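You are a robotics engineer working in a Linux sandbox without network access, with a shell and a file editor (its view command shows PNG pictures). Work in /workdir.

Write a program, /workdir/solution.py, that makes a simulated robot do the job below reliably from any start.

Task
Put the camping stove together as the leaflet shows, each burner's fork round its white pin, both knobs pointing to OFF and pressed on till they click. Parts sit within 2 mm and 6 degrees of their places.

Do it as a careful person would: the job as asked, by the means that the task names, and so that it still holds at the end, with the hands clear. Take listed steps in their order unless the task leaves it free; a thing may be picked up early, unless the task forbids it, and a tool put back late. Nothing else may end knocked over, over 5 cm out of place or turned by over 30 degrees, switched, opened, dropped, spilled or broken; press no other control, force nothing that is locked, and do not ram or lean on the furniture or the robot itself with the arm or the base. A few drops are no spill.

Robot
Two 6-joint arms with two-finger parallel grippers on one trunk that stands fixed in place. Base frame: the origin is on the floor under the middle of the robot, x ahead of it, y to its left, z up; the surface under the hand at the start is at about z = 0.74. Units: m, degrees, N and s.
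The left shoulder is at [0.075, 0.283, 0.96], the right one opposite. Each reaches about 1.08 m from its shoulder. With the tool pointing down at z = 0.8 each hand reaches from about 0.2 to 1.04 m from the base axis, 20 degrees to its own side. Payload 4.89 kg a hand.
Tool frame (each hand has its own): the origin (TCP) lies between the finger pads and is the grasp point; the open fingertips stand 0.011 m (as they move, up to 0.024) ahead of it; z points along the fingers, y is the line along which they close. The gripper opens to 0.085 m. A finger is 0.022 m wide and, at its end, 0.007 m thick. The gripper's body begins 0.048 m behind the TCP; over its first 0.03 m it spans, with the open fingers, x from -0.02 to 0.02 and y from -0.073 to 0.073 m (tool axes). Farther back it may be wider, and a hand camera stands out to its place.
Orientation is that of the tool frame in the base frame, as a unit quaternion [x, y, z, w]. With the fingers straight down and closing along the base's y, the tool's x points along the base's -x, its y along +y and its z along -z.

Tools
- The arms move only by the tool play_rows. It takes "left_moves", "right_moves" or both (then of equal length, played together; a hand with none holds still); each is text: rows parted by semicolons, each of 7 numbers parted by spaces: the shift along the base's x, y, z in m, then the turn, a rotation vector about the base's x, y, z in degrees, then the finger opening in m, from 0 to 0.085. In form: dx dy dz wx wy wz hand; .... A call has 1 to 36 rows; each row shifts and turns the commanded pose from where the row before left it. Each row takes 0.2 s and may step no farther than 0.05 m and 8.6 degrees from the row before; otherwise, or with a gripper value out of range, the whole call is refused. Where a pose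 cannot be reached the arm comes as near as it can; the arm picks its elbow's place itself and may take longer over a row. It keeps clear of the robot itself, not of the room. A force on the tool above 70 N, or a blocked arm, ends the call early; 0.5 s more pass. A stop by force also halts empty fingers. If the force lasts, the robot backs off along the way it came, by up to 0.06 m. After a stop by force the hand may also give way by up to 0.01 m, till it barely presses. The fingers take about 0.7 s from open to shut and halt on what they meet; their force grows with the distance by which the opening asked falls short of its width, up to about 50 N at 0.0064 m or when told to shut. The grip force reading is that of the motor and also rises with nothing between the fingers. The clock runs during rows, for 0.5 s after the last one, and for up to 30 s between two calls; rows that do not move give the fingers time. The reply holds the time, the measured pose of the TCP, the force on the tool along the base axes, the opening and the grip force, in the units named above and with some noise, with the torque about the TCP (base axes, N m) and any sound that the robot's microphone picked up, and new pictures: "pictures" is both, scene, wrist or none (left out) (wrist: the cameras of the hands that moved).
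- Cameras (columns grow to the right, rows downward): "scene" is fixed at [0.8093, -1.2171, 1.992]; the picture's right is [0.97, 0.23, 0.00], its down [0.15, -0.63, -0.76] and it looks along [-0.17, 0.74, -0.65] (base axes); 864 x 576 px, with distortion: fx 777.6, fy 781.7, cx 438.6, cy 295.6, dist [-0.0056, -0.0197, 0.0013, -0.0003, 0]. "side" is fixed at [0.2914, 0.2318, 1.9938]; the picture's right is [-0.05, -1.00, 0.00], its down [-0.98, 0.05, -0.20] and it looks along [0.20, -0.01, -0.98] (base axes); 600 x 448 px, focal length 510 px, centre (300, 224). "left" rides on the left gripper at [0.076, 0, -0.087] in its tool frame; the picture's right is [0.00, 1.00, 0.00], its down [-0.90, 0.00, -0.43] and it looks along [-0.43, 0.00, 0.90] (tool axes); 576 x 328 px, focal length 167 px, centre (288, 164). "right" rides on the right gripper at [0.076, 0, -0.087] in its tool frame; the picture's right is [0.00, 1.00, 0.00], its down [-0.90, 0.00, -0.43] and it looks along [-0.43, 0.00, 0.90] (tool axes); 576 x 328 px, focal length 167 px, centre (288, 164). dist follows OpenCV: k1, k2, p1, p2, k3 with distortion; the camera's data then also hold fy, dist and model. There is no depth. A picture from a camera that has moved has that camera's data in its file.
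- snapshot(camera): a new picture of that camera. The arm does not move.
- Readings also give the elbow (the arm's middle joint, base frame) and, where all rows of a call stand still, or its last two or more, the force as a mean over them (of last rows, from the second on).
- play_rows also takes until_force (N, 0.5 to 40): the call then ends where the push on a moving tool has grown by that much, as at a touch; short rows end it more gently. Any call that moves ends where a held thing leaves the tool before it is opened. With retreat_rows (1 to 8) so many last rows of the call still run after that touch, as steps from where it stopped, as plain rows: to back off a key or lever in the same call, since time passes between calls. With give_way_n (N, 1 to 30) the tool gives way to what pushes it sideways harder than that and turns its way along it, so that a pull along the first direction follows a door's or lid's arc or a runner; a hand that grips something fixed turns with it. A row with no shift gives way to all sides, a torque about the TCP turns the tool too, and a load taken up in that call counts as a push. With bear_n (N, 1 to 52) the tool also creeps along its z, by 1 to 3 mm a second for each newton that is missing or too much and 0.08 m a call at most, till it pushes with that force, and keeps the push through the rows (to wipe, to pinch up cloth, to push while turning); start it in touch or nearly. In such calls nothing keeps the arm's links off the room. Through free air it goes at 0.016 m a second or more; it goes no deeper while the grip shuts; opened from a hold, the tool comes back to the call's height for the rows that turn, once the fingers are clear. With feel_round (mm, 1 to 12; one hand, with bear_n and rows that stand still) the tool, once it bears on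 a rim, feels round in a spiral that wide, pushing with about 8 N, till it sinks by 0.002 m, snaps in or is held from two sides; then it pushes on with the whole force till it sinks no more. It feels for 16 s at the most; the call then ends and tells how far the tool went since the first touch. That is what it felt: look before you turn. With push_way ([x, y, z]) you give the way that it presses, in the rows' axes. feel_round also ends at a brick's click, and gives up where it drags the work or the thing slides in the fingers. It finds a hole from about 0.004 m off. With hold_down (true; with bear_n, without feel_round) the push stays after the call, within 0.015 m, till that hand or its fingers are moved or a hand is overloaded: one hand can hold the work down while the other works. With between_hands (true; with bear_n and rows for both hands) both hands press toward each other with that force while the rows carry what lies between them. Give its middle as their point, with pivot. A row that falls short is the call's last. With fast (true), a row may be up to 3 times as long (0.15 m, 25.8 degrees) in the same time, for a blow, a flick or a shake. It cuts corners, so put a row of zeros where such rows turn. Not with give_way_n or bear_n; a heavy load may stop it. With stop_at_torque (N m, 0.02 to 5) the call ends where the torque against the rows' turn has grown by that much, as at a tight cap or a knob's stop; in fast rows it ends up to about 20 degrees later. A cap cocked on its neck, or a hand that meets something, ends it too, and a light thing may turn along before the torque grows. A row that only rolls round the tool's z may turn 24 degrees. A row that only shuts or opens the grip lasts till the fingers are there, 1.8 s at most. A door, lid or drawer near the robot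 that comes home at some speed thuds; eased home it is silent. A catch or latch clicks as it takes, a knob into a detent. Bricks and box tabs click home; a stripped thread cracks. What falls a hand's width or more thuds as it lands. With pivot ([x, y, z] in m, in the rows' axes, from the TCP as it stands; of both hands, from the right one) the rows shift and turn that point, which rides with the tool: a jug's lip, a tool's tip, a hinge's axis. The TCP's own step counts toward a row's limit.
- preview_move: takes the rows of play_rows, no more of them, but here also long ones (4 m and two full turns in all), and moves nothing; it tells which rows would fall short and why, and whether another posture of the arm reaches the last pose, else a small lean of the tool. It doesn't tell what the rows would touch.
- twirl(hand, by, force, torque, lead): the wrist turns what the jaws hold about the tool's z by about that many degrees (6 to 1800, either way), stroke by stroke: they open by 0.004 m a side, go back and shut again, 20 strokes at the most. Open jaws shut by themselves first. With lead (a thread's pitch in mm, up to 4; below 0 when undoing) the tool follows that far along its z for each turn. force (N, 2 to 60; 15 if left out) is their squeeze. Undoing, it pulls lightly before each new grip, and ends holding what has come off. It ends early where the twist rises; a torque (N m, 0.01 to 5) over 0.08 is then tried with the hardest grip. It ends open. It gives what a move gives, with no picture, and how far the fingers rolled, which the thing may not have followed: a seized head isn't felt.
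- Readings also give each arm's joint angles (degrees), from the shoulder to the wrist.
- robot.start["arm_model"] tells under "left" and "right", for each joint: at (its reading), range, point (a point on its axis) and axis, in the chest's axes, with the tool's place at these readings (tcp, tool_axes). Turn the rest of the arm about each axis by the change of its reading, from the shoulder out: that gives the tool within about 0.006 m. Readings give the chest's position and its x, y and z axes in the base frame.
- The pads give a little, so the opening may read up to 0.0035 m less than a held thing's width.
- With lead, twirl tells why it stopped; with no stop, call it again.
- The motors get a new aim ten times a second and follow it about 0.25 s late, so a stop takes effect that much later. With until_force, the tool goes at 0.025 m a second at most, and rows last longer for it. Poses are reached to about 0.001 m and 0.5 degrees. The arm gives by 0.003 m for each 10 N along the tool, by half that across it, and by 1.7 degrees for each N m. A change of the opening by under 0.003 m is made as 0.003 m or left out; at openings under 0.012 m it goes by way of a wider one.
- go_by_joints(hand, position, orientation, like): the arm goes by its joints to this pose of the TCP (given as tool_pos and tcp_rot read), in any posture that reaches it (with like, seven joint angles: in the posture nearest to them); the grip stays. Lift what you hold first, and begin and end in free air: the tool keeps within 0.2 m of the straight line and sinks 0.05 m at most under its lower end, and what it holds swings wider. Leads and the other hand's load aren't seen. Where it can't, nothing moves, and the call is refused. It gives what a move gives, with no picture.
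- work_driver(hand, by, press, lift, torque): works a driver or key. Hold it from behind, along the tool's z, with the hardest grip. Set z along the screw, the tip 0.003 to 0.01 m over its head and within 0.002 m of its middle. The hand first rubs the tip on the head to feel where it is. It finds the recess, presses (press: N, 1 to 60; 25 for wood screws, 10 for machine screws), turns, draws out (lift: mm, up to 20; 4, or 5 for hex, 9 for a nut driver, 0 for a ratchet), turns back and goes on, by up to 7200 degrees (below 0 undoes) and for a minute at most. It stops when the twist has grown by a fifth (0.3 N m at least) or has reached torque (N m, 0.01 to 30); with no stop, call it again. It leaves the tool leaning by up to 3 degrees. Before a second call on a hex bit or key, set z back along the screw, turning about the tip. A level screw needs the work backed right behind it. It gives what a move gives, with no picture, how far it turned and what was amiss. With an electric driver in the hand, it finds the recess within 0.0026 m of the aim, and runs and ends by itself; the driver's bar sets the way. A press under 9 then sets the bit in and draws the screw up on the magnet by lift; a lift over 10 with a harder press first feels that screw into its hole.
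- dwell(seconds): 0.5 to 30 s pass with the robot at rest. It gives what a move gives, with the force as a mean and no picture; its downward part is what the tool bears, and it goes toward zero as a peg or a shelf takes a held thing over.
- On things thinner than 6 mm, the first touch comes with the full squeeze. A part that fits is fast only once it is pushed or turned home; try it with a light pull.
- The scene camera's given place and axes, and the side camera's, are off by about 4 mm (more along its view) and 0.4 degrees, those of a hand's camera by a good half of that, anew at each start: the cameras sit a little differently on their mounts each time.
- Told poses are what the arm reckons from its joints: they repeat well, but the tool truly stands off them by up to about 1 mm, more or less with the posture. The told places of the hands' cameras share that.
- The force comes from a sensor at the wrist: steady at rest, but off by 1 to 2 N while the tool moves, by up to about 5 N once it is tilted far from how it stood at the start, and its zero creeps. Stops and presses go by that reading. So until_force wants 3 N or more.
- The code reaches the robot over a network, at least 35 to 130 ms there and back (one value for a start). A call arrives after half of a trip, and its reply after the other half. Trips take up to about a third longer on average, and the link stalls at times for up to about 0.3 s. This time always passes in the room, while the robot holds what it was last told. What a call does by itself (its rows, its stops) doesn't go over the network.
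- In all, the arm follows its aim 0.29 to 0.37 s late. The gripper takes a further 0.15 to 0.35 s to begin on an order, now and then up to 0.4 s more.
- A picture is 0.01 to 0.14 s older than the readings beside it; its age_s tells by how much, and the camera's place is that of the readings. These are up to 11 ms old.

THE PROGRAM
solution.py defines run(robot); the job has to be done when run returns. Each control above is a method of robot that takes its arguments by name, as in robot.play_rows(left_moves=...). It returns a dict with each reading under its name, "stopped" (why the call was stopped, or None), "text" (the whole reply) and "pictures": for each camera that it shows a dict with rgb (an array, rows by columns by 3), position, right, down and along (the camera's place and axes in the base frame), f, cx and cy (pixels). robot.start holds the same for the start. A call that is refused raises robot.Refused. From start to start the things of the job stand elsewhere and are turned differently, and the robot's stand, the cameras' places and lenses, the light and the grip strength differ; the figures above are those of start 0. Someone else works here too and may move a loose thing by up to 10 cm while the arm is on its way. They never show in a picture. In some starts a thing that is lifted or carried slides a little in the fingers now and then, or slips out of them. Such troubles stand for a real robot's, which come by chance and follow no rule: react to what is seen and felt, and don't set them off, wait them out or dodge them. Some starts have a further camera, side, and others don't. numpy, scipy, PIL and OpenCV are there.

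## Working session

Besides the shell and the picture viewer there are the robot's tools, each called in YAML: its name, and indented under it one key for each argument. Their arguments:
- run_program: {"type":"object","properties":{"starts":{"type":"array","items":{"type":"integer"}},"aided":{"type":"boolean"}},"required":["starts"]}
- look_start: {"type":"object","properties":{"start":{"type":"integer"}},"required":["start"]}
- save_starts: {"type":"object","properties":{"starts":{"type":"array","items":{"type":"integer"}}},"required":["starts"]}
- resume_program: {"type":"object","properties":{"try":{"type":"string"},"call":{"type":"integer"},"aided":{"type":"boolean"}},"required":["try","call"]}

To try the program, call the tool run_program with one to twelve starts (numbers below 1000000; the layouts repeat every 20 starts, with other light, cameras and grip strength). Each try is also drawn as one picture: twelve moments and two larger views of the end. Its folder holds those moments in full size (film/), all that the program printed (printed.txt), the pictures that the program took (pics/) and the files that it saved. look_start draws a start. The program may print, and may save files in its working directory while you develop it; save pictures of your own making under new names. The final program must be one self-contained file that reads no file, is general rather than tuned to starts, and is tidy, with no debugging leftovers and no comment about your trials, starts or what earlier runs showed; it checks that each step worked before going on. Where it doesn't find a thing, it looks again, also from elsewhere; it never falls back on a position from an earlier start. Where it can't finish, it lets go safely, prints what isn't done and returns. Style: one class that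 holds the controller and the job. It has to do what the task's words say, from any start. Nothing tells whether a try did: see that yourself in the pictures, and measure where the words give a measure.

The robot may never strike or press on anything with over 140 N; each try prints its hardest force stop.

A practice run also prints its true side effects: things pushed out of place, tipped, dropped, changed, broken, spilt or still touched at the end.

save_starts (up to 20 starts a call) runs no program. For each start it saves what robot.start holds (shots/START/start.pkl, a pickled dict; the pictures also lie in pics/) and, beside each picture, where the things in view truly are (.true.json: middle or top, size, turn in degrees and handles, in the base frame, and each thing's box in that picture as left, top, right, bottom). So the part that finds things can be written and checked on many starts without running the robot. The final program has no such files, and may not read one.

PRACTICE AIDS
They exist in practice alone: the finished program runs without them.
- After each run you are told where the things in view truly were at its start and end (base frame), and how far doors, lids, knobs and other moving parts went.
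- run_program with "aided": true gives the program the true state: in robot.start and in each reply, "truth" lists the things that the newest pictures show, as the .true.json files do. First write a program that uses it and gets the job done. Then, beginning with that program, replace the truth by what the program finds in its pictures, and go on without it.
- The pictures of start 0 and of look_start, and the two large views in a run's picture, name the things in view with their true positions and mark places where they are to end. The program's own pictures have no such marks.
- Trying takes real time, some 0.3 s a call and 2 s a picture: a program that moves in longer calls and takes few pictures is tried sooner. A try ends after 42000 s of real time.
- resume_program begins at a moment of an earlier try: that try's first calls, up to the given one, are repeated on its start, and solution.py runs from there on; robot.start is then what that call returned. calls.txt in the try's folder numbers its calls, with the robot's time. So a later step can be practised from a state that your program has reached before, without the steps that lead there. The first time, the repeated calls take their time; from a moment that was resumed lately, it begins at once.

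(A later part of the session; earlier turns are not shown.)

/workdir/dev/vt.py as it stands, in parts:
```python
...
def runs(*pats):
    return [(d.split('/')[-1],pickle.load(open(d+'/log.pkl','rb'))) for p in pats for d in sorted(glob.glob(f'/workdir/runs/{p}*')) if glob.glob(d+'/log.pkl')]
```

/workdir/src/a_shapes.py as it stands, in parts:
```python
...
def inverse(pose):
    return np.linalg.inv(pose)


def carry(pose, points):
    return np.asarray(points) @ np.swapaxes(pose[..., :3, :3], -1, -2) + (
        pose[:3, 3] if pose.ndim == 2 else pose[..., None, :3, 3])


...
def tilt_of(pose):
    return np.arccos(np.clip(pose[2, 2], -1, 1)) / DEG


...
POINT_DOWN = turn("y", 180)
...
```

```bash
cd /workdir
grep -v "^  stove\|follow\|scan" runs/007_start1/printed.txt | cut -c1-200
```

```text
 calibrated left [-1.2  2.3 -3.2  0.4  0.1 -0.1] (539.5 99.9 809.1 y0.1 t0.0)
 calibrated right [ 2.9  1.1  0.9  0.2  0.1 -0. ] (540.5 99.6 810.3 y-0.1 t0.0)
== large drip ring #18 v16 t=82
  plan #20 v16 left cost 6.1 take (381.4 -243.3 769.1 y0.0 t21.0) put yaw -0
  close #22 v18 (395.9 -322.6 739.6 y0.0 t0.1) score 0.09  TRUE [0.431, -0.321, 0.747] y-91.0 t0 z0.74
  pick #22 v18 False gap 14.1
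  plan #23 v18 left cost 6.1 take (380.7 -243.2 768.6 y0.0 t21.0) put yaw -0
  plan #25 v19 left cost 6.1 take (428.8 -257.9 769.2 y0.0 t21.0) put yaw -0
  close #27 v21 (430.1 -320.9 739.8 y0.0 t0.1) score 0.62  TRUE [0.431, -0.321, 0.747] y-91.0 t0 z0.74
   #31 STOP stopped in row 3 (left hand): the held thing left the tool; the commanded pose is now the measured one
  pick #31 v22 False gap 0.0
  plan #40 v28 left cost 6.1 take (430.3 -259.6 769.3 y0.0 t21.0) put yaw -0
  close #42 v30 (430.0 -321.9 739.8 y-0.0 t0.1) score 0.63  TRUE [0.431, -0.322, 0.747] y-91.0 t0 z0.74
  held #46 v31 [ 0.6  0.4 -0.6  0.  -0.8  0.5] m0.56/0.63  (430.0 -322.1 754.9 y-0.0 t0.2)  TRUE [0.43, -0.321, 0.763] y-92.0 t0 z0.755
  pick #46 v31 True gap 4.0
  held #47 v32 [ 0.2  0.4  2.   0.6 -0.8  0.2] m0.54/0.55  (540.6 200.0 857.6 y-0.0 t0.2)  TRUE [0.541, 0.201, 0.866] y-92.0 t0 z0.858
  down #51 v32 True [0.3 0.5 0.1] [1.1, -0.4, 2.8]
  place #51 v32 True gap 4.0 (539.6 262.9 838.5 y-0.1 t21.6)
  inspect #53 v33 [ 0.4 -0.2 -1.7 -0.7 -0.   0. ]  TRUE [0.54, 0.201, 0.817] y-92.0 t0 z0.81
== small drip ring #53 v33 t=187
  plan #54 v33 left cost 6.1 take (401.8 600.7 768.1 y-15.0 t21.0) put yaw 0
  close #56 v35 (387.3 545.9 739.1 y-0.0 t0.1) score 0.59  TRUE [0.388, 0.546, 0.747] y-43.0 t0 z0.74
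  held #60 v36 [-0.2  0.3 -0.3  0.1 -0.3 -0.1] m0.60/0.62  (387.3 545.9 754.4 y-0.0 t0.1)  TRUE [0.388, 0.547, 0.763] y-43.0 t0 z0.755
  pick #60 v36 True gap 3.6
  held #61 v37 [ 0.3  0.5  0.2  0.1 -0.4  0.3] m0.58/0.59  (538.5 -0.1 857.2 y-0.0 t0.1)  TRUE [0.539, 0.001, 0.866] y-43.0 t0 z0.858
  down #65 v37 True [ 0.1  0.3 -0.2] [1.2, -0.4, 1.9]
  place #65 v37 True gap 3.6 (554.6 54.7 838.1 y-15.3 t20.8)
  inspect #67 v38 [ 0.2 -0.1 -2.1 -0.6  0.1  0. ]  TRUE [0.54, 0.001, 0.817] y-43.0 t0 z0.81
== large burner base #67 v38 t=218
   #69 preview right hand would fall short: row 5, 7, 8 (row 5: the arm would meet the other arm; short by 0.02 m and 2.0 degrees; another posture of the arm reaches the last pose)
   #70 preview right hand would fall short: row 5, 6, 7 (row 5: the arm would meet the other arm; short by 0.033 m and 3.0 degrees; another posture of the arm reaches the last pose)
   #71 preview right hand would fall short: row 5, 6, 7, 8 (row 5: the arm would meet the other arm; short by 0.04 m and 3.0 degrees; another posture of the arm reaches the last pose)
   #72 preview right hand would fall short: row 7 (row 7: the arm would meet the other arm; short by 0.028 m and 0.0 degrees; another posture of the arm reaches the last pose)
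   #73 preview right hand would fall short: row 5, 6, 7 (row 5: the arm would meet the other arm; short by 0.023 m and 2.0 degrees; another posture of the arm reaches the last pose)
   #74 preview right hand would fall short: row 5, 6, 7 (row 5: the arm would meet the other arm; short by 0.036 m and 1.0 degrees; another posture of the arm reaches the last pose)
   #75 preview right hand would fall short: row 5, 6, 7 (row 5: the arm would meet the other arm; short by 0.04 m and 4.0 degrees; another posture of the arm reaches the last pose)
  plan #76 v38 left cost 4.1 take (301.5 311.9 767.5 y-76.3 t20.0) put yaw 40
  close #78 v40 (300.1 318.6 738.7 y62.6 t0.1) score 0.64  TRUE [0.303, 0.324, 0.751] y153.0 t0 z0.74
  held #82 v41 [-0.3 -0.4  0.5 -0.  -0.3 -0.2] m0.53/0.56  (300.7 318.8 753.1 y62.6 t0.1)  TRUE [0.303, 0.324, 0.766] y153.0 t0 z0.754
  pick #82 v41 True gap 55.6
  held #83 v42 [212.3 190.2 981.  -55.3 150.1  -9.6] m0.47/0.57 SLID (538.7 198.6 844.1 y-179.7 t0.1)  TRUE [0.533, 0.199, 0.856] y-90.0 t0 z0.844
  down #85 v42 True [ 0.  -0.2  0. ] [1.0, -0.5, 1.2]
  place #85 v42 True gap 55.6 (545.6 204.7 845.8 y39.8 t20.1)
  inspect #87 v43 [ 0.  -0.2  0.  -0.6  0.   0.3]  TRUE [0.534, 0.2, 0.829] y-90.0 t0 z0.818
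== small burner base #87 v43 t=253
  plan #89 v43 right cost 2.1 take (464.9 -406.9 768.7 y7.9 t0.1) put yaw 0
  close #91 v45 (466.0 -407.2 740.2 y-172.5 t0.0) score 0.62  TRUE [0.46, -0.407, 0.751] y-82.0 t0 z0.74
  held #95 v46 [-0.3  0.1  0.3 -0.1  0.  -0. ] m0.72/0.72  (465.8 -407.1 754.4 y-172.5 t0.0)  TRUE [0.46, -0.407, 0.766] y-82.0 t0 z0.754
  pick #95 v46 True gap 44.1
  held #96 v47 [ 0.3 -0.3 -0.2 -0.   0.4 -0.3] m0.62/0.63  (539.7 -0.5 843.5 y180.0 t0.1)  TRUE [0.533, 0.0, 0.855] y-90.0 t0 z0.843
  down #98 v47 True [ 0.2  0.5 -0.6] [0.4, 0.3, 1.2]
  place #98 v47 True gap 44.1 (540.6 0.0 847.5 y-0.0 t0.1)
  inspect #100 v48 [-0.2 -0.4 -0.9 -0.2  0.5 -0.6]  TRUE [0.534, 0.001, 0.829] y-90.0 t0 z0.818
== large flame ring #100 v48 t=284
  plan #102 v48 left cost 0.6 take (310.7 68.5 763.4 y-0.0 t0.0) put yaw -0
  close #104 v50 (310.5 67.7 739.9 y0.0 t0.0) score 0.70  TRUE [0.311, 0.068, 0.746] y111.0 t0 z0.74
  held #108 v51 [ 312.7  -70.4  746.    -0.  -179.9   -0.1] m0.63/0.77 SLID (310.7 67.2 753.6 y0.1 t0.1)  TRUE [0.31, 0.068, 0.762] y110.0 t0 z0.755
  pick #108 v51 True gap 53.1
  held #109 v52 [-0.3  0.3  0.5  0.1 -0.7  0. ] m0.63/0.65  (541.3 199.5 856.9 y0.1 t0.1)  TRUE [0.541, 0.2, 0.865] y110.0 t0 z0.858
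  down #111 v52 True [-0.2 -0.1 -1.2] [0.5, -0.1, 1.4]
  place #111 v52 True gap 53.1 (539.7 200.3 857.9 y-0.1 t0.2)
  inspect #113 v53 [-0.   0.3 -0.8 -0.3 -0.8 -0. ]  TRUE [0.539, 0.2, 0.841] y110.0 t0 z0.835
== small flame ring #113 v53 t=315
  plan #115 v53 right cost 0.6 take (355.2 170.4 764.2 y0.0 t0.0) put yaw 0
  close #117 v55 (357.0 169.8 739.1 y0.0 t0.0) score 0.73  TRUE [0.355, 0.17, 0.746] y-57.0 t0 z0.74
  held #121 v56 [ 0.1 -0.2 -0.5  0.  -0.2  0. ] m0.78/0.78  (357.2 169.9 753.8 y0.0 t0.0)  TRUE [0.356, 0.17, 0.761] y-57.0 t0 z0.755
  pick #121 v56 True gap 42.0
  held #122 v57 [ 0.2  0.  -0.7  0.1 -0.1 -0. ] m0.69/0.71  (539.3 -0.4 855.5 y0.0 t0.0)  TRUE [0.538, 0.0, 0.863] y-57.0 t0 z0.856
  down #124 v57 True [ 0.   0.3 -1.8] [0.2, -0.4, 1.2]
  place #124 v57 True gap 42.0 (540.1 0.0 859.9 y-0.0 t0.3)
  inspect #126 v58 [-0.7  0.3 -0.7 -0.3 -1.6  0. ]  TRUE [0.539, 0.001, 0.841] y-57.0 t0 z0.835
== large burner top #126 v58 t=347
  plan #128 v58 left cost 2.0 take (341.4 -43.5 762.5 y0.0 t0.0) put yaw -0
  close #130 v60 (339.9 -44.8 740.1 y0.0 t0.0) score 0.73  TRUE [0.342, -0.045, 0.747] y15.0 t0 z0.74
  held #134 v61 [343.2  43.8 743.5   0.4 172.1  -0. ] m0.42/0.83 SLID (343.6 -44.9 750.6 y-0.1 t7.9)  TRUE [0.342, -0.045, 0.762] y15.0 t0 z0.755
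  pick #134 v61 True gap 57.5
  held #135 v62 [ 0.8 -0.2 -0.8 -0.   0.6  0. ] m0.70/0.75  (541.1 199.5 862.9 y-0.1 t0.1)  TRUE [0.541, 0.199, 0.875] y15.0 t8 z0.863
  down #137 v62 True [ 1.1  0.1 -2.1] [1.3, 1.4, 4.8]
  place #137 v62 True gap 57.1 (541.1 200.1 866.9 y0.3 t7.5)
  inspect #139 v63 [ 0.4  0.   0.1  0.6 -2.   0. ]  TRUE [0.54, 0.2, 0.849] y14.0 t0 z0.842
== small burner top #139 v63 t=379
  plan #140 v63 left cost 2.1 take (317.5 -161.6 764.7 y0.0 t0.0) put yaw 0
  close #142 v65 (316.0 -162.6 740.0 y0.0 t0.0) score 0.66  TRUE [0.317, -0.162, 0.747] y129.0 t0 z0.74
  held #146 v66 [321.4 160.6 742.9  -0.1 168.4   0.3] m0.40/0.82 SLID (320.9 -162.5 749.1 y-0.2 t11.8)  TRUE [0.317, -0.162, 0.762] y129.0 t0 z0.755
  pick #146 v66 True gap 45.6
  held #147 v67 [ 0.4 -0.1 -0.6 -0.   0.   0. ] m0.63/0.65  (539.0 -1.1 860.5 y0.1 t0.3)  TRUE [0.538, -0.001, 0.874] y129.0 t12 z0.86
  down #149 v67 True [ 0.7  0.1 -1.5] [0.9, -0.1, 5.3]
  place #149 v67 True gap 45.6 (541.4 0.2 871.0 y0.3 t11.3)
  inspect #151 v68 [-0.5  1.1 -0.5 -0.7 -1.8  0. ]  TRUE [0.539, 0.001, 0.849] y127.0 t0 z0.842
== large pan support #151 v68 t=406
  plan #152 v68 left cost 2.2 take (629.6 518.4 801.1 y-18.7 t0.0) put yaw -45
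  close #154 v70 (585.0 533.1 739.2 y71.3 t0.0) score 0.59  TRUE [0.586, 0.533, 0.766] y-64.0 t0 z0.74
  held #158 v71 [-0.2 -0.6 -0.3  0.2  0.3  0.2] m0.57/0.62  (585.2 533.5 753.7 y71.3 t0.2)  TRUE [0.585, 0.533, 0.781] y-64.0 t0 z0.755
  pick #158 v71 True gap 4.8
   #159 STOP stopped in row 12 (left hand): the held thing left the tool; the commanded pose is now the measured one
  place #159 v72 False gap 0.0 (547.8 405.0 918.6 y-56.3 t0.1)
  plan #163 v73 right cost 2.5 take (571.5 -231.2 803.0 y-42.7 t0.1) put yaw -45
  close #165 v75 (536.7 -198.9 740.7 y47.2 t0.1) score 0.71  TRUE [0.536, -0.198, 0.766] y2.0 t0 z0.74
  held #169 v76 [-0.5  0.1  0.2  0.1  0.2  0. ] m0.75/0.75  (536.2 -199.3 755.9 y47.2 t0.1)  TRUE [0.536, -0.199, 0.782] y2.0 t0 z0.755
  pick #169 v76 True gap 4.8
  held #170 v77 [-465.8 -248.4  891.8  164.5   70.5   -3. ] m0.40/0.75 SLID (538.4 195.5 854.2 y-43.5 t1.9)  TRUE [0.538, 0.197, 0.88] y-88.0 t2 z0.85
  held #171 v78 [ 0.1 -0.1 -0.4 -0.1  0.  -0. ] m0.76/0.76  (540.0 197.3 832.9 y-43.5 t0.6)  TRUE [0.539, 0.198, 0.859] y-88.0 t1 z0.832
  held #172 v79 [-0.1 -0.1 -0.4 -0.  -0.1 -0.1] m0.76/0.77  (539.9 197.2 828.7 y-43.5 t0.4)  TRUE [0.539, 0.198, 0.855] y-88.0 t1 z0.827
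  held #173 v80 [-0.3 -0.1 -0.4  0.1 -0.  -0.1] m0.77/0.77  (540.8 198.7 826.4 y-43.5 t0.4)  TRUE [0.54, 0.199, 0.853] y-88.0 t0 z0.825
  held #174 v81 [ 0.2 -0.2 -0.4  0.1  0.  -0.1] m0.75/0.76  (541.1 198.0 824.7 y-43.5 t0.4)  TRUE [0.54, 0.199, 0.851] y-88.0 t0 z0.824
  place #174 v81 False gap 4.8 (509.1 163.7 887.6 y-133.5 t1.8)
  plan #179 v82 right cost 2.5 take (571.2 -230.8 802.8 y-42.8 t0.0) put yaw -45
  close #181 v84 (536.9 -198.7 740.5 y47.3 t0.1) score 0.71  TRUE [0.537, -0.198, 0.766] y2.0 t0 z0.74
  held #185 v85 [-0.3  0.1  0.  -0.2  0.1 -0.1] m0.75/0.75  (537.2 -198.9 755.7 y47.3 t0.4)  TRUE [0.537, -0.198, 0.782] y3.0 t0 z0.755
  pick #185 v85 True gap 4.8
  held #186 v86 [-0.4 -0.  -0.   0.  -1.4 -0.3] m0.69/0.73  (540.5 196.0 856.1 y-43.5 t0.2)  TRUE [0.539, 0.196, 0.881] y-88.0 t1 z0.852
  held #187 v87 [-0.4  0.1  0.1 -0.  -1.3 -0.3] m0.72/0.75  (540.6 197.3 833.2 y-43.4 t0.5)  TRUE [0.539, 0.197, 0.858] y-88.0 t2 z0.829
  held #188 v88 [-470.6 -255.6  860.2  164.2   71.5   -1.9] m0.45/0.76 SLID (540.6 197.0 826.6 y-43.2 t1.3)  TRUE [0.54, 0.198, 0.853] y-88.0 t2 z0.823
  held #189 v89 [ 0.2 -0.2 -0.2  0.1  0.1 -0. ] m0.76/0.76  (540.5 196.7 824.7 y-43.2 t1.4)  TRUE [0.54, 0.198, 0.851] y-88.0 t2 z0.822
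  held #190 v90 [ 0.  -0.2 -0.2  0.   0.   0. ] m0.76/0.76  (540.8 196.8 824.7 y-43.2 t0.9)  TRUE [0.54, 0.198, 0.851] y-88.0 t1 z0.822
  place #190 v90 False gap 4.8 (509.6 163.5 888.1 y-133.3 t0.4)
  plan #195 v91 right cost 2.5 take (571.6 -230.3 802.9 y-42.7 t0.0) put yaw -45
  close #197 v93 (537.9 -198.4 740.8 y47.6 t0.1) score 0.70  TRUE [0.537, -0.198, 0.766] y3.0 t0 z0.74
  held #201 v94 [ 0.1 -0.  -0.2  0.   0.1  0.3] m0.75/0.75  (538.4 -198.2 755.3 y47.6 t0.1)  TRUE [0.538, -0.198, 0.781] y2.0 t0 z0.755
  pick #201 v94 True gap 4.8
  held #202 v95 [-471.9 -251.8  888.5  164.5   69.7   -3.8] m0.30/0.70 SLID (539.4 194.2 854.9 y-43.7 t2.4)  TRUE [0.539, 0.196, 0.881] y-89.0 t3 z0.85
  held #203 v96 [-495.1 -249.   853.2  163.    69.7   -4. ] m0.35/0.76 SLID (538.2 194.5 828.1 y-43.6 t5.3)  TRUE [0.539, 0.197, 0.854] y-88.0 t5 z0.818
  held #204 v97 [-0.1  0.  -0.1  0.  -0.   0.1] m0.78/0.78  (539.7 197.2 824.9 y-43.6 t2.6)  TRUE [0.54, 0.198, 0.851] y-89.0 t3 z0.819
  held #205 v98 [-0.4  0.1 -0.  -0.1  0.   0.1] m0.77/0.78  (539.6 197.6 822.8 y-43.6 t1.2)  TRUE [0.539, 0.198, 0.849] y-89.0 t1 z0.82
  held #206 v99 [ 0.  -0.   0.  -0.  -0.1  0.1] m0.78/0.78  (539.9 198.1 822.1 y-43.6 t0.7)  TRUE [0.539, 0.199, 0.848] y-89.0 t1 z0.82
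  place #206 v99 False gap 4.8 (507.0 162.5 886.3 y-133.6 t6.5)
  plan #211 v100 right cost 2.5 take (572.5 -229.9 802.8 y-42.3 t0.0) put yaw -45
  close #213 v102 (538.5 -199.3 740.7 y48.0 t0.1) score 0.70  TRUE [0.538, -0.199, 0.766] y3.0 t0 z0.74
  held #217 v103 [-0.3 -0.3  0.2  0.   0.2  0.1] m0.76/0.76  (538.8 -199.0 755.2 y48.0 t0.1)  TRUE [0.538, -0.199, 0.781] y3.0 t0 z0.755
  pick #217 v103 True gap 4.8
  held #218 v104 [-0.4 -0.1  0.7  0.2 -0.4  0. ] m0.72/0.73  (539.9 196.4 856.8 y-43.3 t0.2)  TRUE [0.539, 0.197, 0.882] y-88.0 t1 z0.854
  held #219 v105 [-0.4 -0.1  0.5  0.1 -0.3 -0. ] m0.76/0.76  (541.2 197.0 833.2 y-43.3 t0.2)  TRUE [0.54, 0.197, 0.858] y-88.0 t1 z0.83
  held #220 v106 [-0.7  0.   0.8  0.2 -0.4  0.1] m0.74/0.76  (540.6 198.3 829.0 y-43.3 t0.6)  TRUE [0.54, 0.198, 0.854] y-88.0 t1 z0.826
  held #221 v107 [-0.4 -0.2  0.4  0.2 -0.4  0. ] m0.76/0.77  (541.5 198.4 827.1 y-43.3 t0.6)  TRUE [0.54, 0.199, 0.852] y-88.0 t1 z0.824
  held #222 v108 [-0.7 -0.1  0.8  0.2 -0.4  0. ] m0.74/0.76  (541.9 197.8 825.8 y-43.3 t0.6)  TRUE [0.541, 0.198, 0.851] y-88.0 t1 z0.823
  place #222 v108 False gap 4.8 (510.2 163.3 888.2 y-133.4 t0.6)
  plan #227 v109 right cost 2.5 take (573.0 -230.6 802.8 y-42.1 t0.0) put yaw -45
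  close #229 v111 (538.9 -200.6 740.9 y48.0 t0.1) score 0.71  TRUE [0.539, -0.2, 0.766] y3.0 t0 z0.74
  held #233 v112 [-0.4  0.   0.7 -0.   0.3  0. ] m0.73/0.75  (538.8 -200.9 756.1 y48.0 t0.1)  TRUE [0.539, -0.2, 0.782] y3.0 t0 z0.755
  pick #233 v112 True gap 4.8
  held #234 v113 [-462.  -255.4  892.5  165.2   70.7   -2.9] m0.42/0.74 SLID (540.7 193.4 854.5 y-43.6 t1.6)  TRUE [0.541, 0.195, 0.88] y-88.0 t2 z0.851
  held #235 v114 [ 0.1 -0.2 -0.1  0.1 -0.1 -0. ] m0.75/0.75  (542.1 196.5 833.8 y-43.6 t0.5)  TRUE [0.542, 0.197, 0.86] y-89.0 t1 z0.832
  held #236 v115 [ 0.3  0.1 -0.  -0.  -0.   0.1] m0.75/0.75  (541.8 197.4 827.5 y-43.5 t0.3)  TRUE [0.541, 0.198, 0.853] y-89.0 t0 z0.826
  held #237 v116 [-0.   0.2  0.2  0.  -0.1 -0. ] m0.74/0.75  (541.7 198.0 826.1 y-43.6 t0.3)  TRUE [0.541, 0.198, 0.852] y-89.0 t0 z0.825
  held #238 v117 [ 0.1 -0.  -0.1  0.  -0.1  0.1] m0.75/0.75  (541.4 198.4 824.1 y-43.5 t0.3)  TRUE [0.541, 0.199, 0.85] y-89.0 t0 z0.823
  place #238 v117 False gap 4.8 (509.3 164.2 887.0 y-133.6 t1.2)
Stopped: the large pan support could not be fitted
Not done: large pan support, small pan support, left gas knob, right gas knob
calls 243 pictures 118 time 610.2 real 741 cpu 41
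```

```bash
cd /workdir; sed -n 158,180p runs/007_start1/calls.txt | cut -c1-420; ls runs/007_start1/film runs/007_start1/pics | head -40
```

```text
158 422.4 s play_rows
159 425.9 s play_rows
160 427.7 s play_rows
161 429.3 s play_rows
162 432.8 s play_rows
163 433.0 s preview_move
164 437.6 s play_rows
165 442.2 s play_rows
166 443.6 s play_rows
167 445.7 s play_rows
168 447.5 s play_rows
169 448.9 s play_rows
170 453.3 s play_rows
171 454.6 s play_rows
172 455.8 s play_rows
173 457.0 s play_rows
174 458.2 s play_rows
175 463.0 s play_rows
176 465.1 s play_rows
177 466.6 s play_rows
178 468.3 s play_rows
179 468.5 s preview_move
180 471.7 s play_rows
runs/007_start1/film:
00_0s.png
01_36s.png
02_69s.png
03_98s.png
04_130s.png
05_170s.png
06_203s.png
07_261s.png
08_329s.png
09_412s.png
10_515s.png
11_610s.png

runs/007_start1/pics:
000_left.json
000_left.png
000_right.json
000_right.png
000_scene.json
000_scene.png
000_side.json
000_side.png
002_left.json
002_left.png
004_left.json
004_left.png
005_left.json
005_left.png
007_left.json
007_left.png
008_left.json
008_left.png
010_left.json
010_left.png
011_left.json
011_left.png
013_left.json
013_left.png
016_right.json
```

View /workdir/runs/007_start1/film.png

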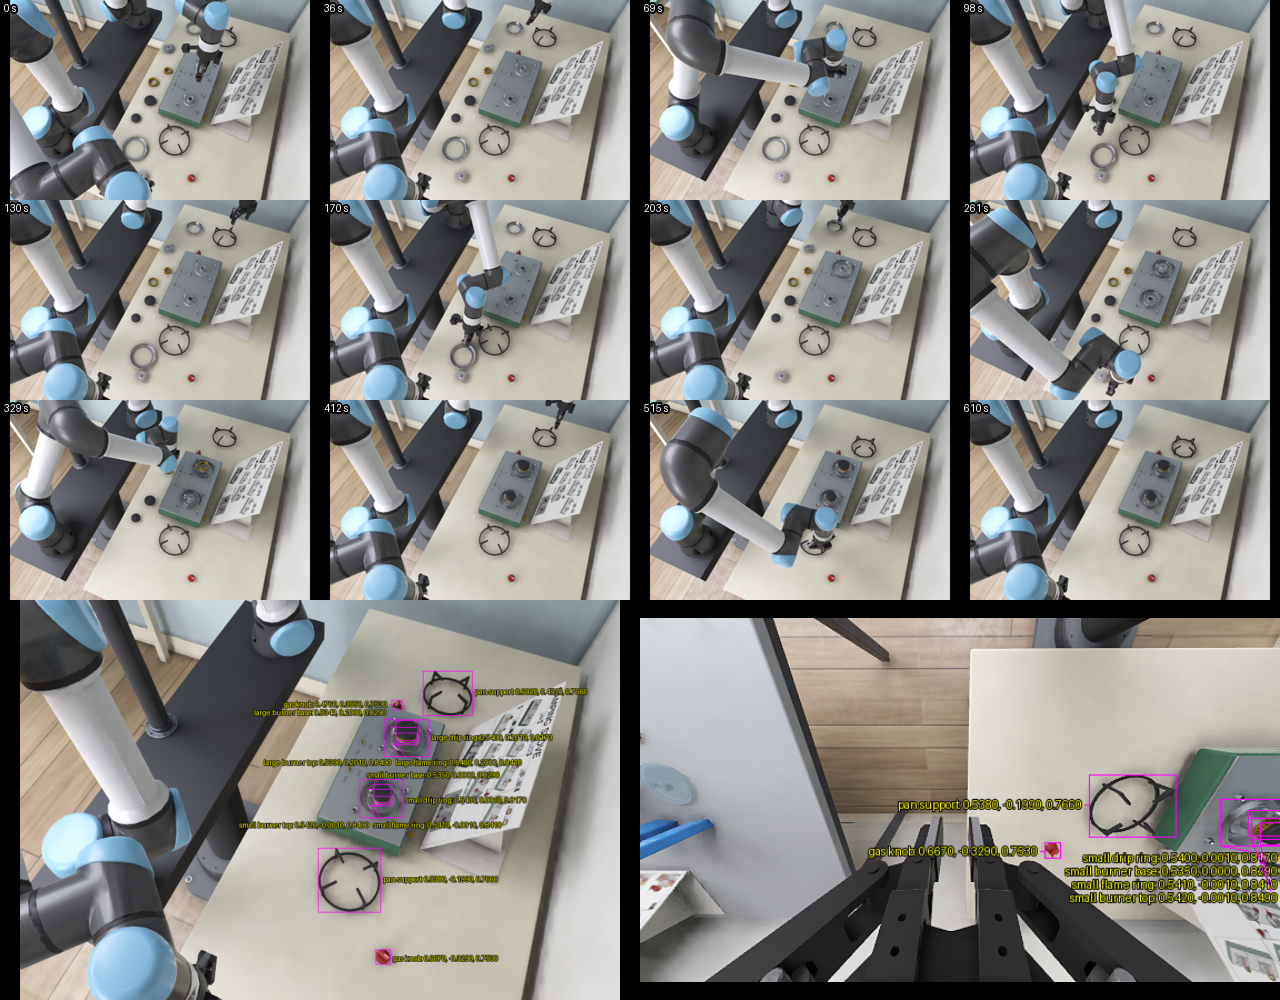

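```bash
cd /workdir; for i in 11 12 15; do echo "##### $i"; grep -v "^  stove\|follow\|scan\|  pick.*True\|  place.*True\|  close\|joints allow" runs/007_start$i/printed.txt | cut -c1-175 | sed 's/  */ /g' | awk '/== left gas/{exit} {print}' | grep -v "^ down.*True\|^ held.*t[01] z" ; done
```

```text
##### 11
 calibrated left [-2. -0.9 -1.4 0.1 -0.1 0. ] (788.9 100.2 809.2 y0.1 t0.0)
 calibrated right [-1. 1.6 -0.8 0.1 0. -0.2] (789.8 100.1 810.9 y-0.1 t0.0)
== large drip ring #18 v16 t=82
 plan #20 v16 left cost 6.3 take (592.6 -262.6 769.7 y15.0 t21.0) put yaw 15
 inspect #31 v21 [ 0.3 0.1 -1.2 0.2 0.1 0. ] TRUE [0.789, 0.201, 0.817] y-95.0 t0 z0.81
== small drip ring #31 v21 t=118
 plan #32 v21 left cost 6.2 take (630.3 686.5 768.2 y15.0 t21.0) put yaw 15
 pick #34 v23 False gap 14.1
 plan #35 v23 left cost 6.2 take (630.8 686.6 768.1 y15.0 t21.0) put yaw 15
 plan #37 v24 left cost 6.2 take (580.1 657.9 769.5 y0.0 t21.0) put yaw 15
 inspect #48 v29 [ 0.4 0.4 -1.5 0.5 0.3 0. ] TRUE [0.789, 0.002, 0.817] y-158.0 t0 z0.81
== large burner base #48 v29 t=157
 plan #49 v29 left cost 0.7 take (610.9 515.9 765.6 y-5.0 t0.0) put yaw 0
 inspect #62 v34 [-0.6 -0.1 -0.2 -0.2 0.2 -0.2] TRUE [0.784, 0.2, 0.829] y-90.0 t0 z0.818
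== small burner base #62 v34 t=185
 plan #64 v34 right cost 2.1 take (671.2 -439.5 769.8 y-92.3 t0.0) put yaw 40
 plan #66 v35 right cost 1.8 take (674.2 -441.4 769.8 y87.6 t0.0) put yaw -20
 #73 heard thud
 #73 STOP stopped in row 8 (right hand): the held thing left the tool; the commanded pose is now the measured one
 place #73 v39 False gap 8.4 (701.3 -337.5 874.0 y62.5 t0.3)
 plan #84 v46 right cost 2.6 take (694.3 -311.4 769.9 y104.4 t0.0) put yaw -20
 inspect #95 v51 [ 0.2 0.3 -1. 0. 1. -0.7] TRUE [0.783, 0.0, 0.829] y-91.0 t0 z0.818
== large flame ring #95 v51 t=276
 plan #97 v51 left cost 0.7 take (605.5 12.4 762.3 y0.0 t0.0) put yaw -0
 inspect #109 v56 [ 0.1 -0.5 -0.6 0.7 -0.8 0. ] TRUE [0.79, 0.2, 0.841] y168.0 t0 z0.835
== small flame ring #109 v56 t=308
 plan #110 v56 left cost 1.0 take (568.4 309.6 764.5 y0.0 t0.0) put yaw 0
 inspect #121 v61 [ 0.1 0.2 -0.2 -0.5 -0.1 -0. ] TRUE [0.79, 0.001, 0.841] y9.0 t0 z0.835
== large burner top #121 v61 t=332
 plan #122 v61 left cost 2.2 take (606.7 396.6 763.1 y0.0 t0.0) put yaw 0
 held #129 v65 [ 0.5 0. -0.8 -0.1 1.4 -0.1] m0.66/0.68 (789.2 200.2 861.8 y0.1 t0.2) TRUE [0.791, 0.201, 0.872] y-57.0 t7 z0.86
 inspect #135 v66 [ 0.4 0. 0.4 0.8 -2.1 0. ] TRUE [0.791, 0.2, 0.849] y-56.0 t0 z0.842
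== small burner top #135 v66 t=359
 plan #136 v66 left cost 2.5 take (565.7 128.6 765.4 y0.0 t0.0) put yaw 0
 held #143 v70 [ 0.8 -0. -0.7 -0. 1.4 -0. ] m0.68/0.68 (789.4 0.5 861.8 y0.1 t0.4) TRUE [0.79, 0.001, 0.874] y-28.0 t12 z0.861
 inspect #149 v71 [-0.4 -0.4 0.2 0.8 -1.7 0. ] TRUE [0.79, 0.0, 0.849] y-23.0 t0 z0.842
== large pan support #149 v71 t=385
 plan #150 v71 left cost 3.2 take (899.4 441.2 801.8 y-70.7 t0.1) put yaw 45
 held #158 v75 [-371.9 697.9 863.8 -164.7 68.3 6.3] m0.34/0.77 SLID (784.6 203.4 826.2 y45.2 t4.0) TRUE [0.787, 0.202, 0.853] y-90.0 t4 z0.819
 inspect #162 v76 [ 0.2 -0.1 0.1 0.1 0.1 -0. ] TRUE [0.79, 0.2, 0.836] y-90.0 t0 z0.81
== small pan support #162 v76 t=417
 plan #164 v76 right cost 2.2 take (819.2 -247.1 803.3 y-46.4 t0.0) put yaw -45
 inspect #175 v81 [-0.9 -0. -0.8 0. -0. 0.4] TRUE [0.789, 0.001, 0.836] y90.0 t0 z0.81
##### 12
 calibrated left [-0. -1.2 -1.8 0.2 -0.1 -0.3] (489.2 99.7 809.0 y0.2 t0.0)
 calibrated right [-2.7 -1.6 0.8 0.2 0. -0.2] (489.8 100.3 809.7 y0.1 t0.0)
== large drip ring #18 v16 t=80
 plan #20 v16 left cost 6.1 take (325.7 -261.0 768.5 y0.0 t21.0) put yaw -15
 inspect #33 v21 [-0.9 0.6 0.5 -0.2 -0.3 -0. ] TRUE [0.489, 0.2, 0.817] y-83.0 t0 z0.81
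== small drip ring #33 v21 t=117
 plan #34 v21 left cost 6.1 take (346.4 619.2 768.0 y-15.0 t21.0) put yaw 0
 inspect #45 v26 [ 0.7 -0.5 -1.3 -0.6 -0.1 0. ] TRUE [0.491, 0.0, 0.817] y143.0 t0 z0.81
== large burner base #45 v26 t=145
 plan #47 v26 right cost 3.3 take (324.4 371.8 765.6 y-98.2 t0.0) put yaw 40
 pick #52 v28 False gap 68.4
 #53 preview right hand would fall short: row 2, 3, 4, 5, 6, 7, 8 (row 2: the arm would meet the other arm; short by 0.048 m and 33.0 degrees; another posture of the arm rea
 #54 preview right hand would fall short: row 2, 3, 4, 5 (row 2: the arm would meet the other arm; short by 0.143 m and 21.0 degrees; another posture of the arm reaches the 
 #55 preview right hand would fall short: row 2, 3, 4, 5, 6, 7, 8 (row 2: the arm would meet the other arm; short by 0.046 m and 35.0 degrees; another posture of the arm rea
 #56 preview right hand would fall short: row 2, 3, 4, 5 (row 2: the arm would meet the other arm; short by 0.143 m and 12.0 degrees; another posture of the arm reaches the 
 plan #57 v28 right cost 4.7 take (325.6 374.3 765.6 y-179.5 t0.0) put yaw -40
 inspect #70 v33 [ 0.3 -0.3 0.7 0.1 0.7 0.2] TRUE [0.483, 0.2, 0.829] y-90.0 t0 z0.818
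== small burner base #70 v33 t=195
 plan #72 v33 left cost 3.0 take (348.6 -158.4 768.3 y-82.5 t0.0) put yaw 40
 plan #74 v34 left cost 2.8 take (348.5 -158.7 768.6 y-86.2 t0.0) put yaw 20
 inspect #85 v39 [ 0.3 0.1 -0.6 -0.5 0.3 0.3] TRUE [0.483, 0.0, 0.829] y-90.0 t0 z0.818
== large flame ring #85 v39 t=234
 plan #86 v39 left cost 0.5 take (265.2 -73.2 762.7 y0.0 t0.0) put yaw 0
 inspect #98 v44 [ 0.4 0.1 -0.5 -0.4 -0.3 0. ] TRUE [0.49, 0.2, 0.841] y112.0 t0 z0.835
== small flame ring #98 v44 t=259
 #100 preview right hand would fall short: row 5, 6, 7 (row 5: the arm would meet the other arm; short by 0.027 m and 0.0 degrees; another posture of the arm reaches the las
 #101 preview right hand would fall short: row 5, 6, 7 (row 5: the arm would meet the other arm; short by 0.042 m and 1.0 degrees; another posture of the arm reaches the las
 #102 preview right hand would fall short: row 7 (row 7: the arm would meet the other arm; short by 0.047 m and 0.0 degrees; another posture of the arm reaches the last pose
 #103 preview right hand would fall short: row 5, 6, 7 (row 5: the arm would meet the other arm; short by 0.038 m and 0.0 degrees; another posture of the arm reaches the las
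 #104 preview right hand would fall short: row 5, 6, 7 (row 5: the arm would meet the other arm; short by 0.007 m and 0.0 degrees; another posture of the arm reaches the las
 #105 preview right hand would fall short: row 5, 6, 7, 8 (row 5: the arm would meet the other arm; short by 0.061 m and 1.0 degrees; another posture of the arm reaches the 
 plan #106 v44 right cost 1.5 take (306.9 272.1 766.1 y0.0 t10.0) put yaw 0
 pick #111 v46 False gap 54.0
 #112 preview right hand would fall short: row 2, 3, 4 (row 2: the arm would meet the other arm; short by 0.041 m and 16.0 degrees; another posture of the arm reaches the la
 #113 preview right hand would fall short: row 2, 3, 4, 5 (row 2: the arm would meet the other arm; short by 0.041 m and 22.0 degrees; another posture of the arm reaches the
 #114 preview right hand would fall short: row 2, 4 (row 2: the arm would meet the other arm; short by 0.041 m and 22.0 degrees; another posture of the arm reaches the last 
 #115 preview right hand would fall short: row 2, 3, 4, 5 (row 2: the arm would meet the other arm; short by 0.041 m and 6.0 degrees; another posture of the arm reaches the 
 #116 preview right hand would fall short: row 2, 3, 4 (row 2: the arm would meet the other arm; short by 0.04 m and 16.0 degrees; another posture of the arm reaches the las
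 #117 preview right hand would fall short: row 2, 3, 4, 5 (row 2: the arm would meet the other arm; short by 0.042 m and 16.0 degrees; another posture of the arm reaches the
 #118 preview right hand would fall short: row 2, 3, 4 (row 2: the arm would meet the other arm; short by 0.041 m and 27.0 degrees; another posture of the arm reaches the la
 #119 preview right hand would fall short: row 2, 3, 4, 5 (row 2: the arm would meet the other arm; short by 0.04 m and 29.0 degrees; another posture of the arm reaches the 
 plan #121 v46 left cost 2.1 take (307.2 271.0 766.1 y-15.0 t10.0) put yaw 0
 inspect #132 v51 [-0.1 0.2 -1. -0.3 -0. -0. ] TRUE [0.49, 0.001, 0.841] y100.0 t0 z0.835
== large burner top #132 v51 t=306
 plan #134 v51 right cost 2.2 take (267.6 166.3 762.1 y-0.0 t0.0) put yaw 0
 held #141 v55 [ 437.2 -196.9 880.7 -0.3 171.8 0. ] m0.53/0.67 SLID (491.3 199.4 858.2 y0.0 t4.5) TRUE [0.49, 0.199, 0.869] y-49.0 t4 z0.859
 inspect #145 v56 [ 0. -0.1 0.2 1.2 -2. 0. ] TRUE [0.49, 0.2, 0.849] y-47.0 t0 z0.842
== small burner top #145 v56 t=337
 plan #146 v56 right cost 2.0 take (246.6 52.5 764.2 y0.0 t0.0) put yaw 0
 inspect #157 v61 [ 0.5 0.2 -1.5 -0.5 0.5 -0. ] TRUE [0.49, 0.0, 0.849] y86.0 t0 z0.842
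== large pan support #157 v61 t=361
 plan #159 v61 left cost 2.6 take (641.6 514.3 801.4 y73.9 t0.0) put yaw -45
 pick #161 v63 False gap 18.0
 plan #162 v63 left cost 2.6 take (641.8 513.8 801.4 y73.9 t0.0) put yaw -45
 plan #164 v64 left cost 5.8 take (720.9 494.2 801.8 y74.3 t0.0) put yaw -45
 inspect #177 v69 [ 0.7 -0.2 -0.2 -0.1 0.1 -0.4] TRUE [0.49, 0.2, 0.836] y0.0 t0 z0.81
== small pan support #177 v69 t=410
 plan #179 v69 right cost 0.8 take (630.0 -313.7 801.7 y-32.2 t0.0) put yaw -45
 inspect #190 v74 [-0.2 -0.2 -0.2 0. -0. -0.1] TRUE [0.49, 0.0, 0.836] y-90.0 t0 z0.81
##### 15
 calibrated left [ 0.8 -0.7 -4.1 -0.1 -0.1 -0.3] (489.4 149.5 808.8 y0.1 t0.0)
 calibrated right [ 1. 0.8 1. 0.1 0.2 -0.1] (489.8 150.2 809.9 y0.1 t0.0)
== large drip ring #18 v16 t=82
 plan #20 v16 left cost 6.1 take (357.6 -263.7 768.6 y-0.0 t21.0) put yaw -15
 down #32 v20 False [-0.1 0.5 2.7] [0.4, -0.8, 1.4]
 down #36 v21 False [0.5 0.5 2.4] [0.4, 0.0, 1.1]
 held #37 v22 [407.4 -97.8 943.8 21.5 174.4 -32.1] m0.57/0.68 SLID (489.6 248.9 848.6 y-14.2 t1.2) TRUE [0.49, 0.249, 0.856] y-109.0 t2 z0.847
 inspect #43 v23 [ 0.9 0.1 -0.7 -0.8 0.3 -0. ] TRUE [0.491, 0.249, 0.817] y-110.0 t0 z0.81
== small drip ring #43 v23 t=136
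 plan #44 v23 left cost 6.1 take (324.6 653.7 767.6 y-15.0 t21.0) put yaw 0
 #50 STOP stopped in row 3 (left hand): the held thing left the tool; the commanded pose is now the measured one
 pick #50 v26 False gap 0.0
 plan #59 v32 left cost 6.1 take (324.5 652.0 768.6 y-15.0 t21.0) put yaw 0
 inspect #70 v37 [ 0.1 -0.5 -1.5 -0.3 0.6 -0. ] TRUE [0.49, 0.051, 0.817] y-59.0 t0 z0.81
== large burner base #70 v37 t=213
 plan #72 v37 right cost 2.7 take (358.5 400.2 766.4 y-82.2 t10.0) put yaw 20
 pick #77 v39 False gap 68.4
 #78 preview right hand would fall short: row 2, 3, 4, 5, 6, 7, 8 (row 2: the arm would meet the other arm; short by 0.021 m and 39.0 degrees; another posture of the arm rea
 plan #80 v39 left cost 3.0 take (360.7 403.2 766.4 y-63.6 t10.0) put yaw 40
 down #92 v43 False [-0.2 -0. 9.1] [0.9, 0.1, 0.0]
 held #93 v44 [390.9 125.9 910. -62.4 165.3 -8.9] m0.25/0.45 SLID (488.7 248.8 833.8 y-178.3 t5.8) TRUE [0.483, 0.249, 0.849] y-84.0 t8 z0.832
 down #97 v44 False [0.6 0.2 7.8] [0.7, 0.4, 0.0]
 held #98 v45 [ 484.6 110.7 867.8 63.2 -165.6 5.9] m0.26/0.52 SLID (487.3 248.6 836.0 y-176.2 t6.2) TRUE [0.481, 0.249, 0.851] y-85.0 t7 z0.834
 inspect #103 v46 [-0.1 0.3 -1. -0.9 0.5 0.5] TRUE [0.484, 0.249, 0.829] y-89.0 t0 z0.818
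== small burner base #103 v46 t=280
 plan #104 v46 left cost 2.0 take (284.1 -41.2 768.8 y-22.4 t0.0) put yaw 0
 inspect #115 v51 [-0.5 0.1 -0. -1.2 0.6 -1.6] TRUE [0.484, 0.05, 0.829] y-91.0 t0 z0.818
== large flame ring #115 v51 t=305
 plan #116 v51 left cost 0.6 take (308.1 57.1 761.7 y0.0 t0.0) put yaw 0
 inspect #127 v56 [-0.1 -0.7 -0.8 0. -1.3 0. ] TRUE [0.489, 0.249, 0.841] y-155.0 t0 z0.835
== small flame ring #127 v56 t=328
 #129 preview right hand would fall short: row 5, 6, 7, 8 (row 5: the arm would meet the other arm; short by 0.136 m and 0.0 degrees; another posture of the arm reaches the 
 #130 preview right hand would fall short: row 5, 6, 7, 8 (row 5: the arm would meet the other arm; short by 0.153 m and 2.0 degrees; another posture of the arm reaches the 
 #131 preview right hand would fall short: row 5, 6, 7, 8 (row 5: the arm would meet the other arm; short by 0.114 m and 1.0 degrees; another posture of the arm reaches the 
 #132 preview right hand would fall short: row 5, 6, 7, 8 (row 5: the arm would meet the other arm; short by 0.114 m and 2.0 degrees; another posture of the arm reaches the 
 #133 preview right hand would fall short: row 5, 6, 7, 8 (row 5: the arm would meet the other arm; short by 0.141 m and 1.0 degrees; another posture of the arm reaches the 
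 #134 preview right hand would fall short: row 5, 6, 7, 8 (row 5: the arm would meet the other arm; short by 0.124 m and 4.0 degrees; another posture of the arm reaches the 
 #135 preview right hand would fall short: row 5, 6, 7, 8 (row 5: the arm would meet the other arm; short by 0.132 m and 3.0 degrees; another posture of the arm reaches the 
 #136 preview right hand would fall short: row 5, 6, 7, 8 (row 5: the arm would meet the other arm; short by 0.121 m and 1.0 degrees; another posture of the arm reaches the 
 #137 preview right hand would fall short: row 5, 6, 7, 8 (row 5: the arm would meet the other arm; short by 0.132 m and 4.0 degrees; another posture of the arm reaches the 
 #138 preview right hand would fall short: row 5, 6, 7, 8 (row 5: the arm would meet the other arm; short by 0.133 m and 3.0 degrees; another posture of the arm reaches the 
 #139 preview right hand would fall short: row 5, 6, 7, 8 (row 5: the arm would meet the other arm; short by 0.14 m and 3.0 degrees; another posture of the arm reaches the l
 #140 preview right hand would fall short: row 5, 6, 7, 8 (row 5: the arm would meet the other arm; short by 0.136 m and 6.0 degrees; another posture of the arm reaches the 
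 #141 preview right hand would fall short: row 5, 6, 7 (row 5: the arm would meet the other arm; short by 0.082 m and 2.0 degrees; another posture of the arm reaches the las
 #142 preview right hand would fall short: row 5, 6, 7 (row 5: the arm would meet the other arm; short by 0.086 m and 3.0 degrees; another posture of the arm reaches the las
 #143 preview right hand would fall short: row 5, 6, 7 (row 5: the arm would meet the other arm; short by 0.085 m and 2.0 degrees; another posture of the arm reaches the las
 plan #144 v56 left cost 4.8 take (272.1 356.1 766.7 y-15.0 t20.0) put yaw 0
 inspect #155 v61 [ 0.2 0.3 -2.3 -0.3 0.5 0. ] TRUE [0.49, 0.05, 0.841] y-94.0 t0 z0.835
== large burner top #155 v61 t=359
 #157 preview right hand would fall short: row 5, 6, 7, 8 (row 5: the arm would meet the other arm; short by 0.043 m and 2.0 degrees; another posture of the arm reaches the 
 #158 preview right hand would fall short: row 5, 6, 7, 8 (row 5: the arm would meet the other arm; short by 0.047 m and 2.0 degrees; another posture of the arm reaches the 
 #159 preview right hand would fall short: row 5, 7 (row 5: the arm would meet the other arm; short by 0.007 m and 0.0 degrees; another posture of the arm reaches the last p
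 #160 preview right hand would fall short: row 5, 6, 7, 8 (row 5: the arm would meet the other arm; short by 0.056 m and 3.0 degrees; another posture of the arm reaches the 
 #161 preview right hand would fall short: row 5, 7 (row 5: the arm would meet the other arm; short by 0.007 m and 0.0 degrees; another posture of the arm reaches the last p
 #162 preview right hand would fall short: row 5, 6, 7 (row 5: the arm would meet the other arm; short by 0.02 m and 1.0 degrees; another posture of the arm reaches the last
 #163 preview right hand would fall short: row 5, 6, 7, 8 (row 5: the arm would meet the other arm; short by 0.067 m and 3.0 degrees; another posture of the arm reaches the 
 plan #164 v61 right cost 3.3 take (269.6 231.7 763.2 y30.0 t10.0) put yaw -15
 held #171 v65 [ 327.6 -116.8 954.8 -22.5 162.3 -1.3] m0.60/0.68 SLID (488.9 249.6 860.3 y-14.3 t3.1) TRUE [0.488, 0.25, 0.871] y-89.0 t4 z0.861
 inspect #177 v66 [ 0.4 0.6 -0.7 -0.2 -0.1 -0. ] TRUE [0.49, 0.25, 0.849] y-89.0 t0 z0.842
== small burner top #177 v66 t=394
 plan #178 v66 right cost 2.0 take (272.1 148.7 764.5 y-0.0 t0.0) put yaw 0
 held #185 v70 [ 0.8 -0.1 -0.5 0. 0.1 0.1] m0.61/0.67 (489.6 50.1 860.7 y0.1 t0.3) TRUE [0.488, 0.05, 0.874] y78.0 t12 z0.861
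 inspect #191 v71 [ 0.1 -0.1 0. 0.6 -0.8 0. ] TRUE [0.491, 0.05, 0.849] y80.0 t0 z0.842
== large pan support #191 v71 t=420
 plan #193 v71 left cost 2.4 take (597.3 436.4 801.3 y-49.1 t0.1) put yaw -45
 inspect #204 v76 [ 0.2 -0.9 -0.1 0.2 -0. 0.2] TRUE [0.489, 0.25, 0.836] y-90.0 t0 z0.81
== small pan support #204 v76 t=452
 plan #206 v76 right cost 0.7 take (591.7 -203.8 801.6 y-10.7 t0.0) put yaw -45
 inspect #219 v81 [-0.6 -0.1 -0.3 0.1 -0.2 0.3] TRUE [0.49, 0.051, 0.836] y0.0 t0 z0.81
```

```bash
cd /workdir; cat > dev/t13.py <<'E'
exec(open('/workdir/dev/vt.py').read())
# true in-hand centre relative to the nominal, for all in-hand views
for run,L in runs(*sys.argv[1:]):
    print(run); line=''
    for i,e in enumerate(L):
        if 'held' not in e['notes'] or not e['truth']: continue
        name=e['part'].split(' ',1)[1] if ('support' in e['part'] or 'knob' in e['part']) else e['part']
        T=[t for t in e['truth'] if t['name']==name]
        if not T: continue
        t=min(T,key=lambda t:np.linalg.norm(t['centre']-e['tool'][:3,3]))
        c=carry(inverse(e['tool']),np.array(t['centre']))*1000
        if e['ctx'][-2]=='pick': print(line); line='%-18s'%name; c0=c
        line+=' | v%d %s t%d/%.0f'%(i,(c-c0).round(1) if c is not c0 else c.round(0),t['tilt'],tilt_of(e['tool']@POINT_DOWN))
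    print(line)
E
python3 dev/t13.py 007 | sed 's/  */ /g' | cut -c1-250
```

```text
007_start1Traceback (most recent call last):
  File "/workdir/dev/t13.py", line 13, in <module>
    line+=' | v%d %s t%d/%.0f'%(i,(c-c0).round(1) if c is not c0 else c.round(0),t['tilt'],tilt_of(e['tool']@POINT_DOWN))
                                                              ^^
NameError: name 'c0' is not defined. Did you mean: 'c'?
```

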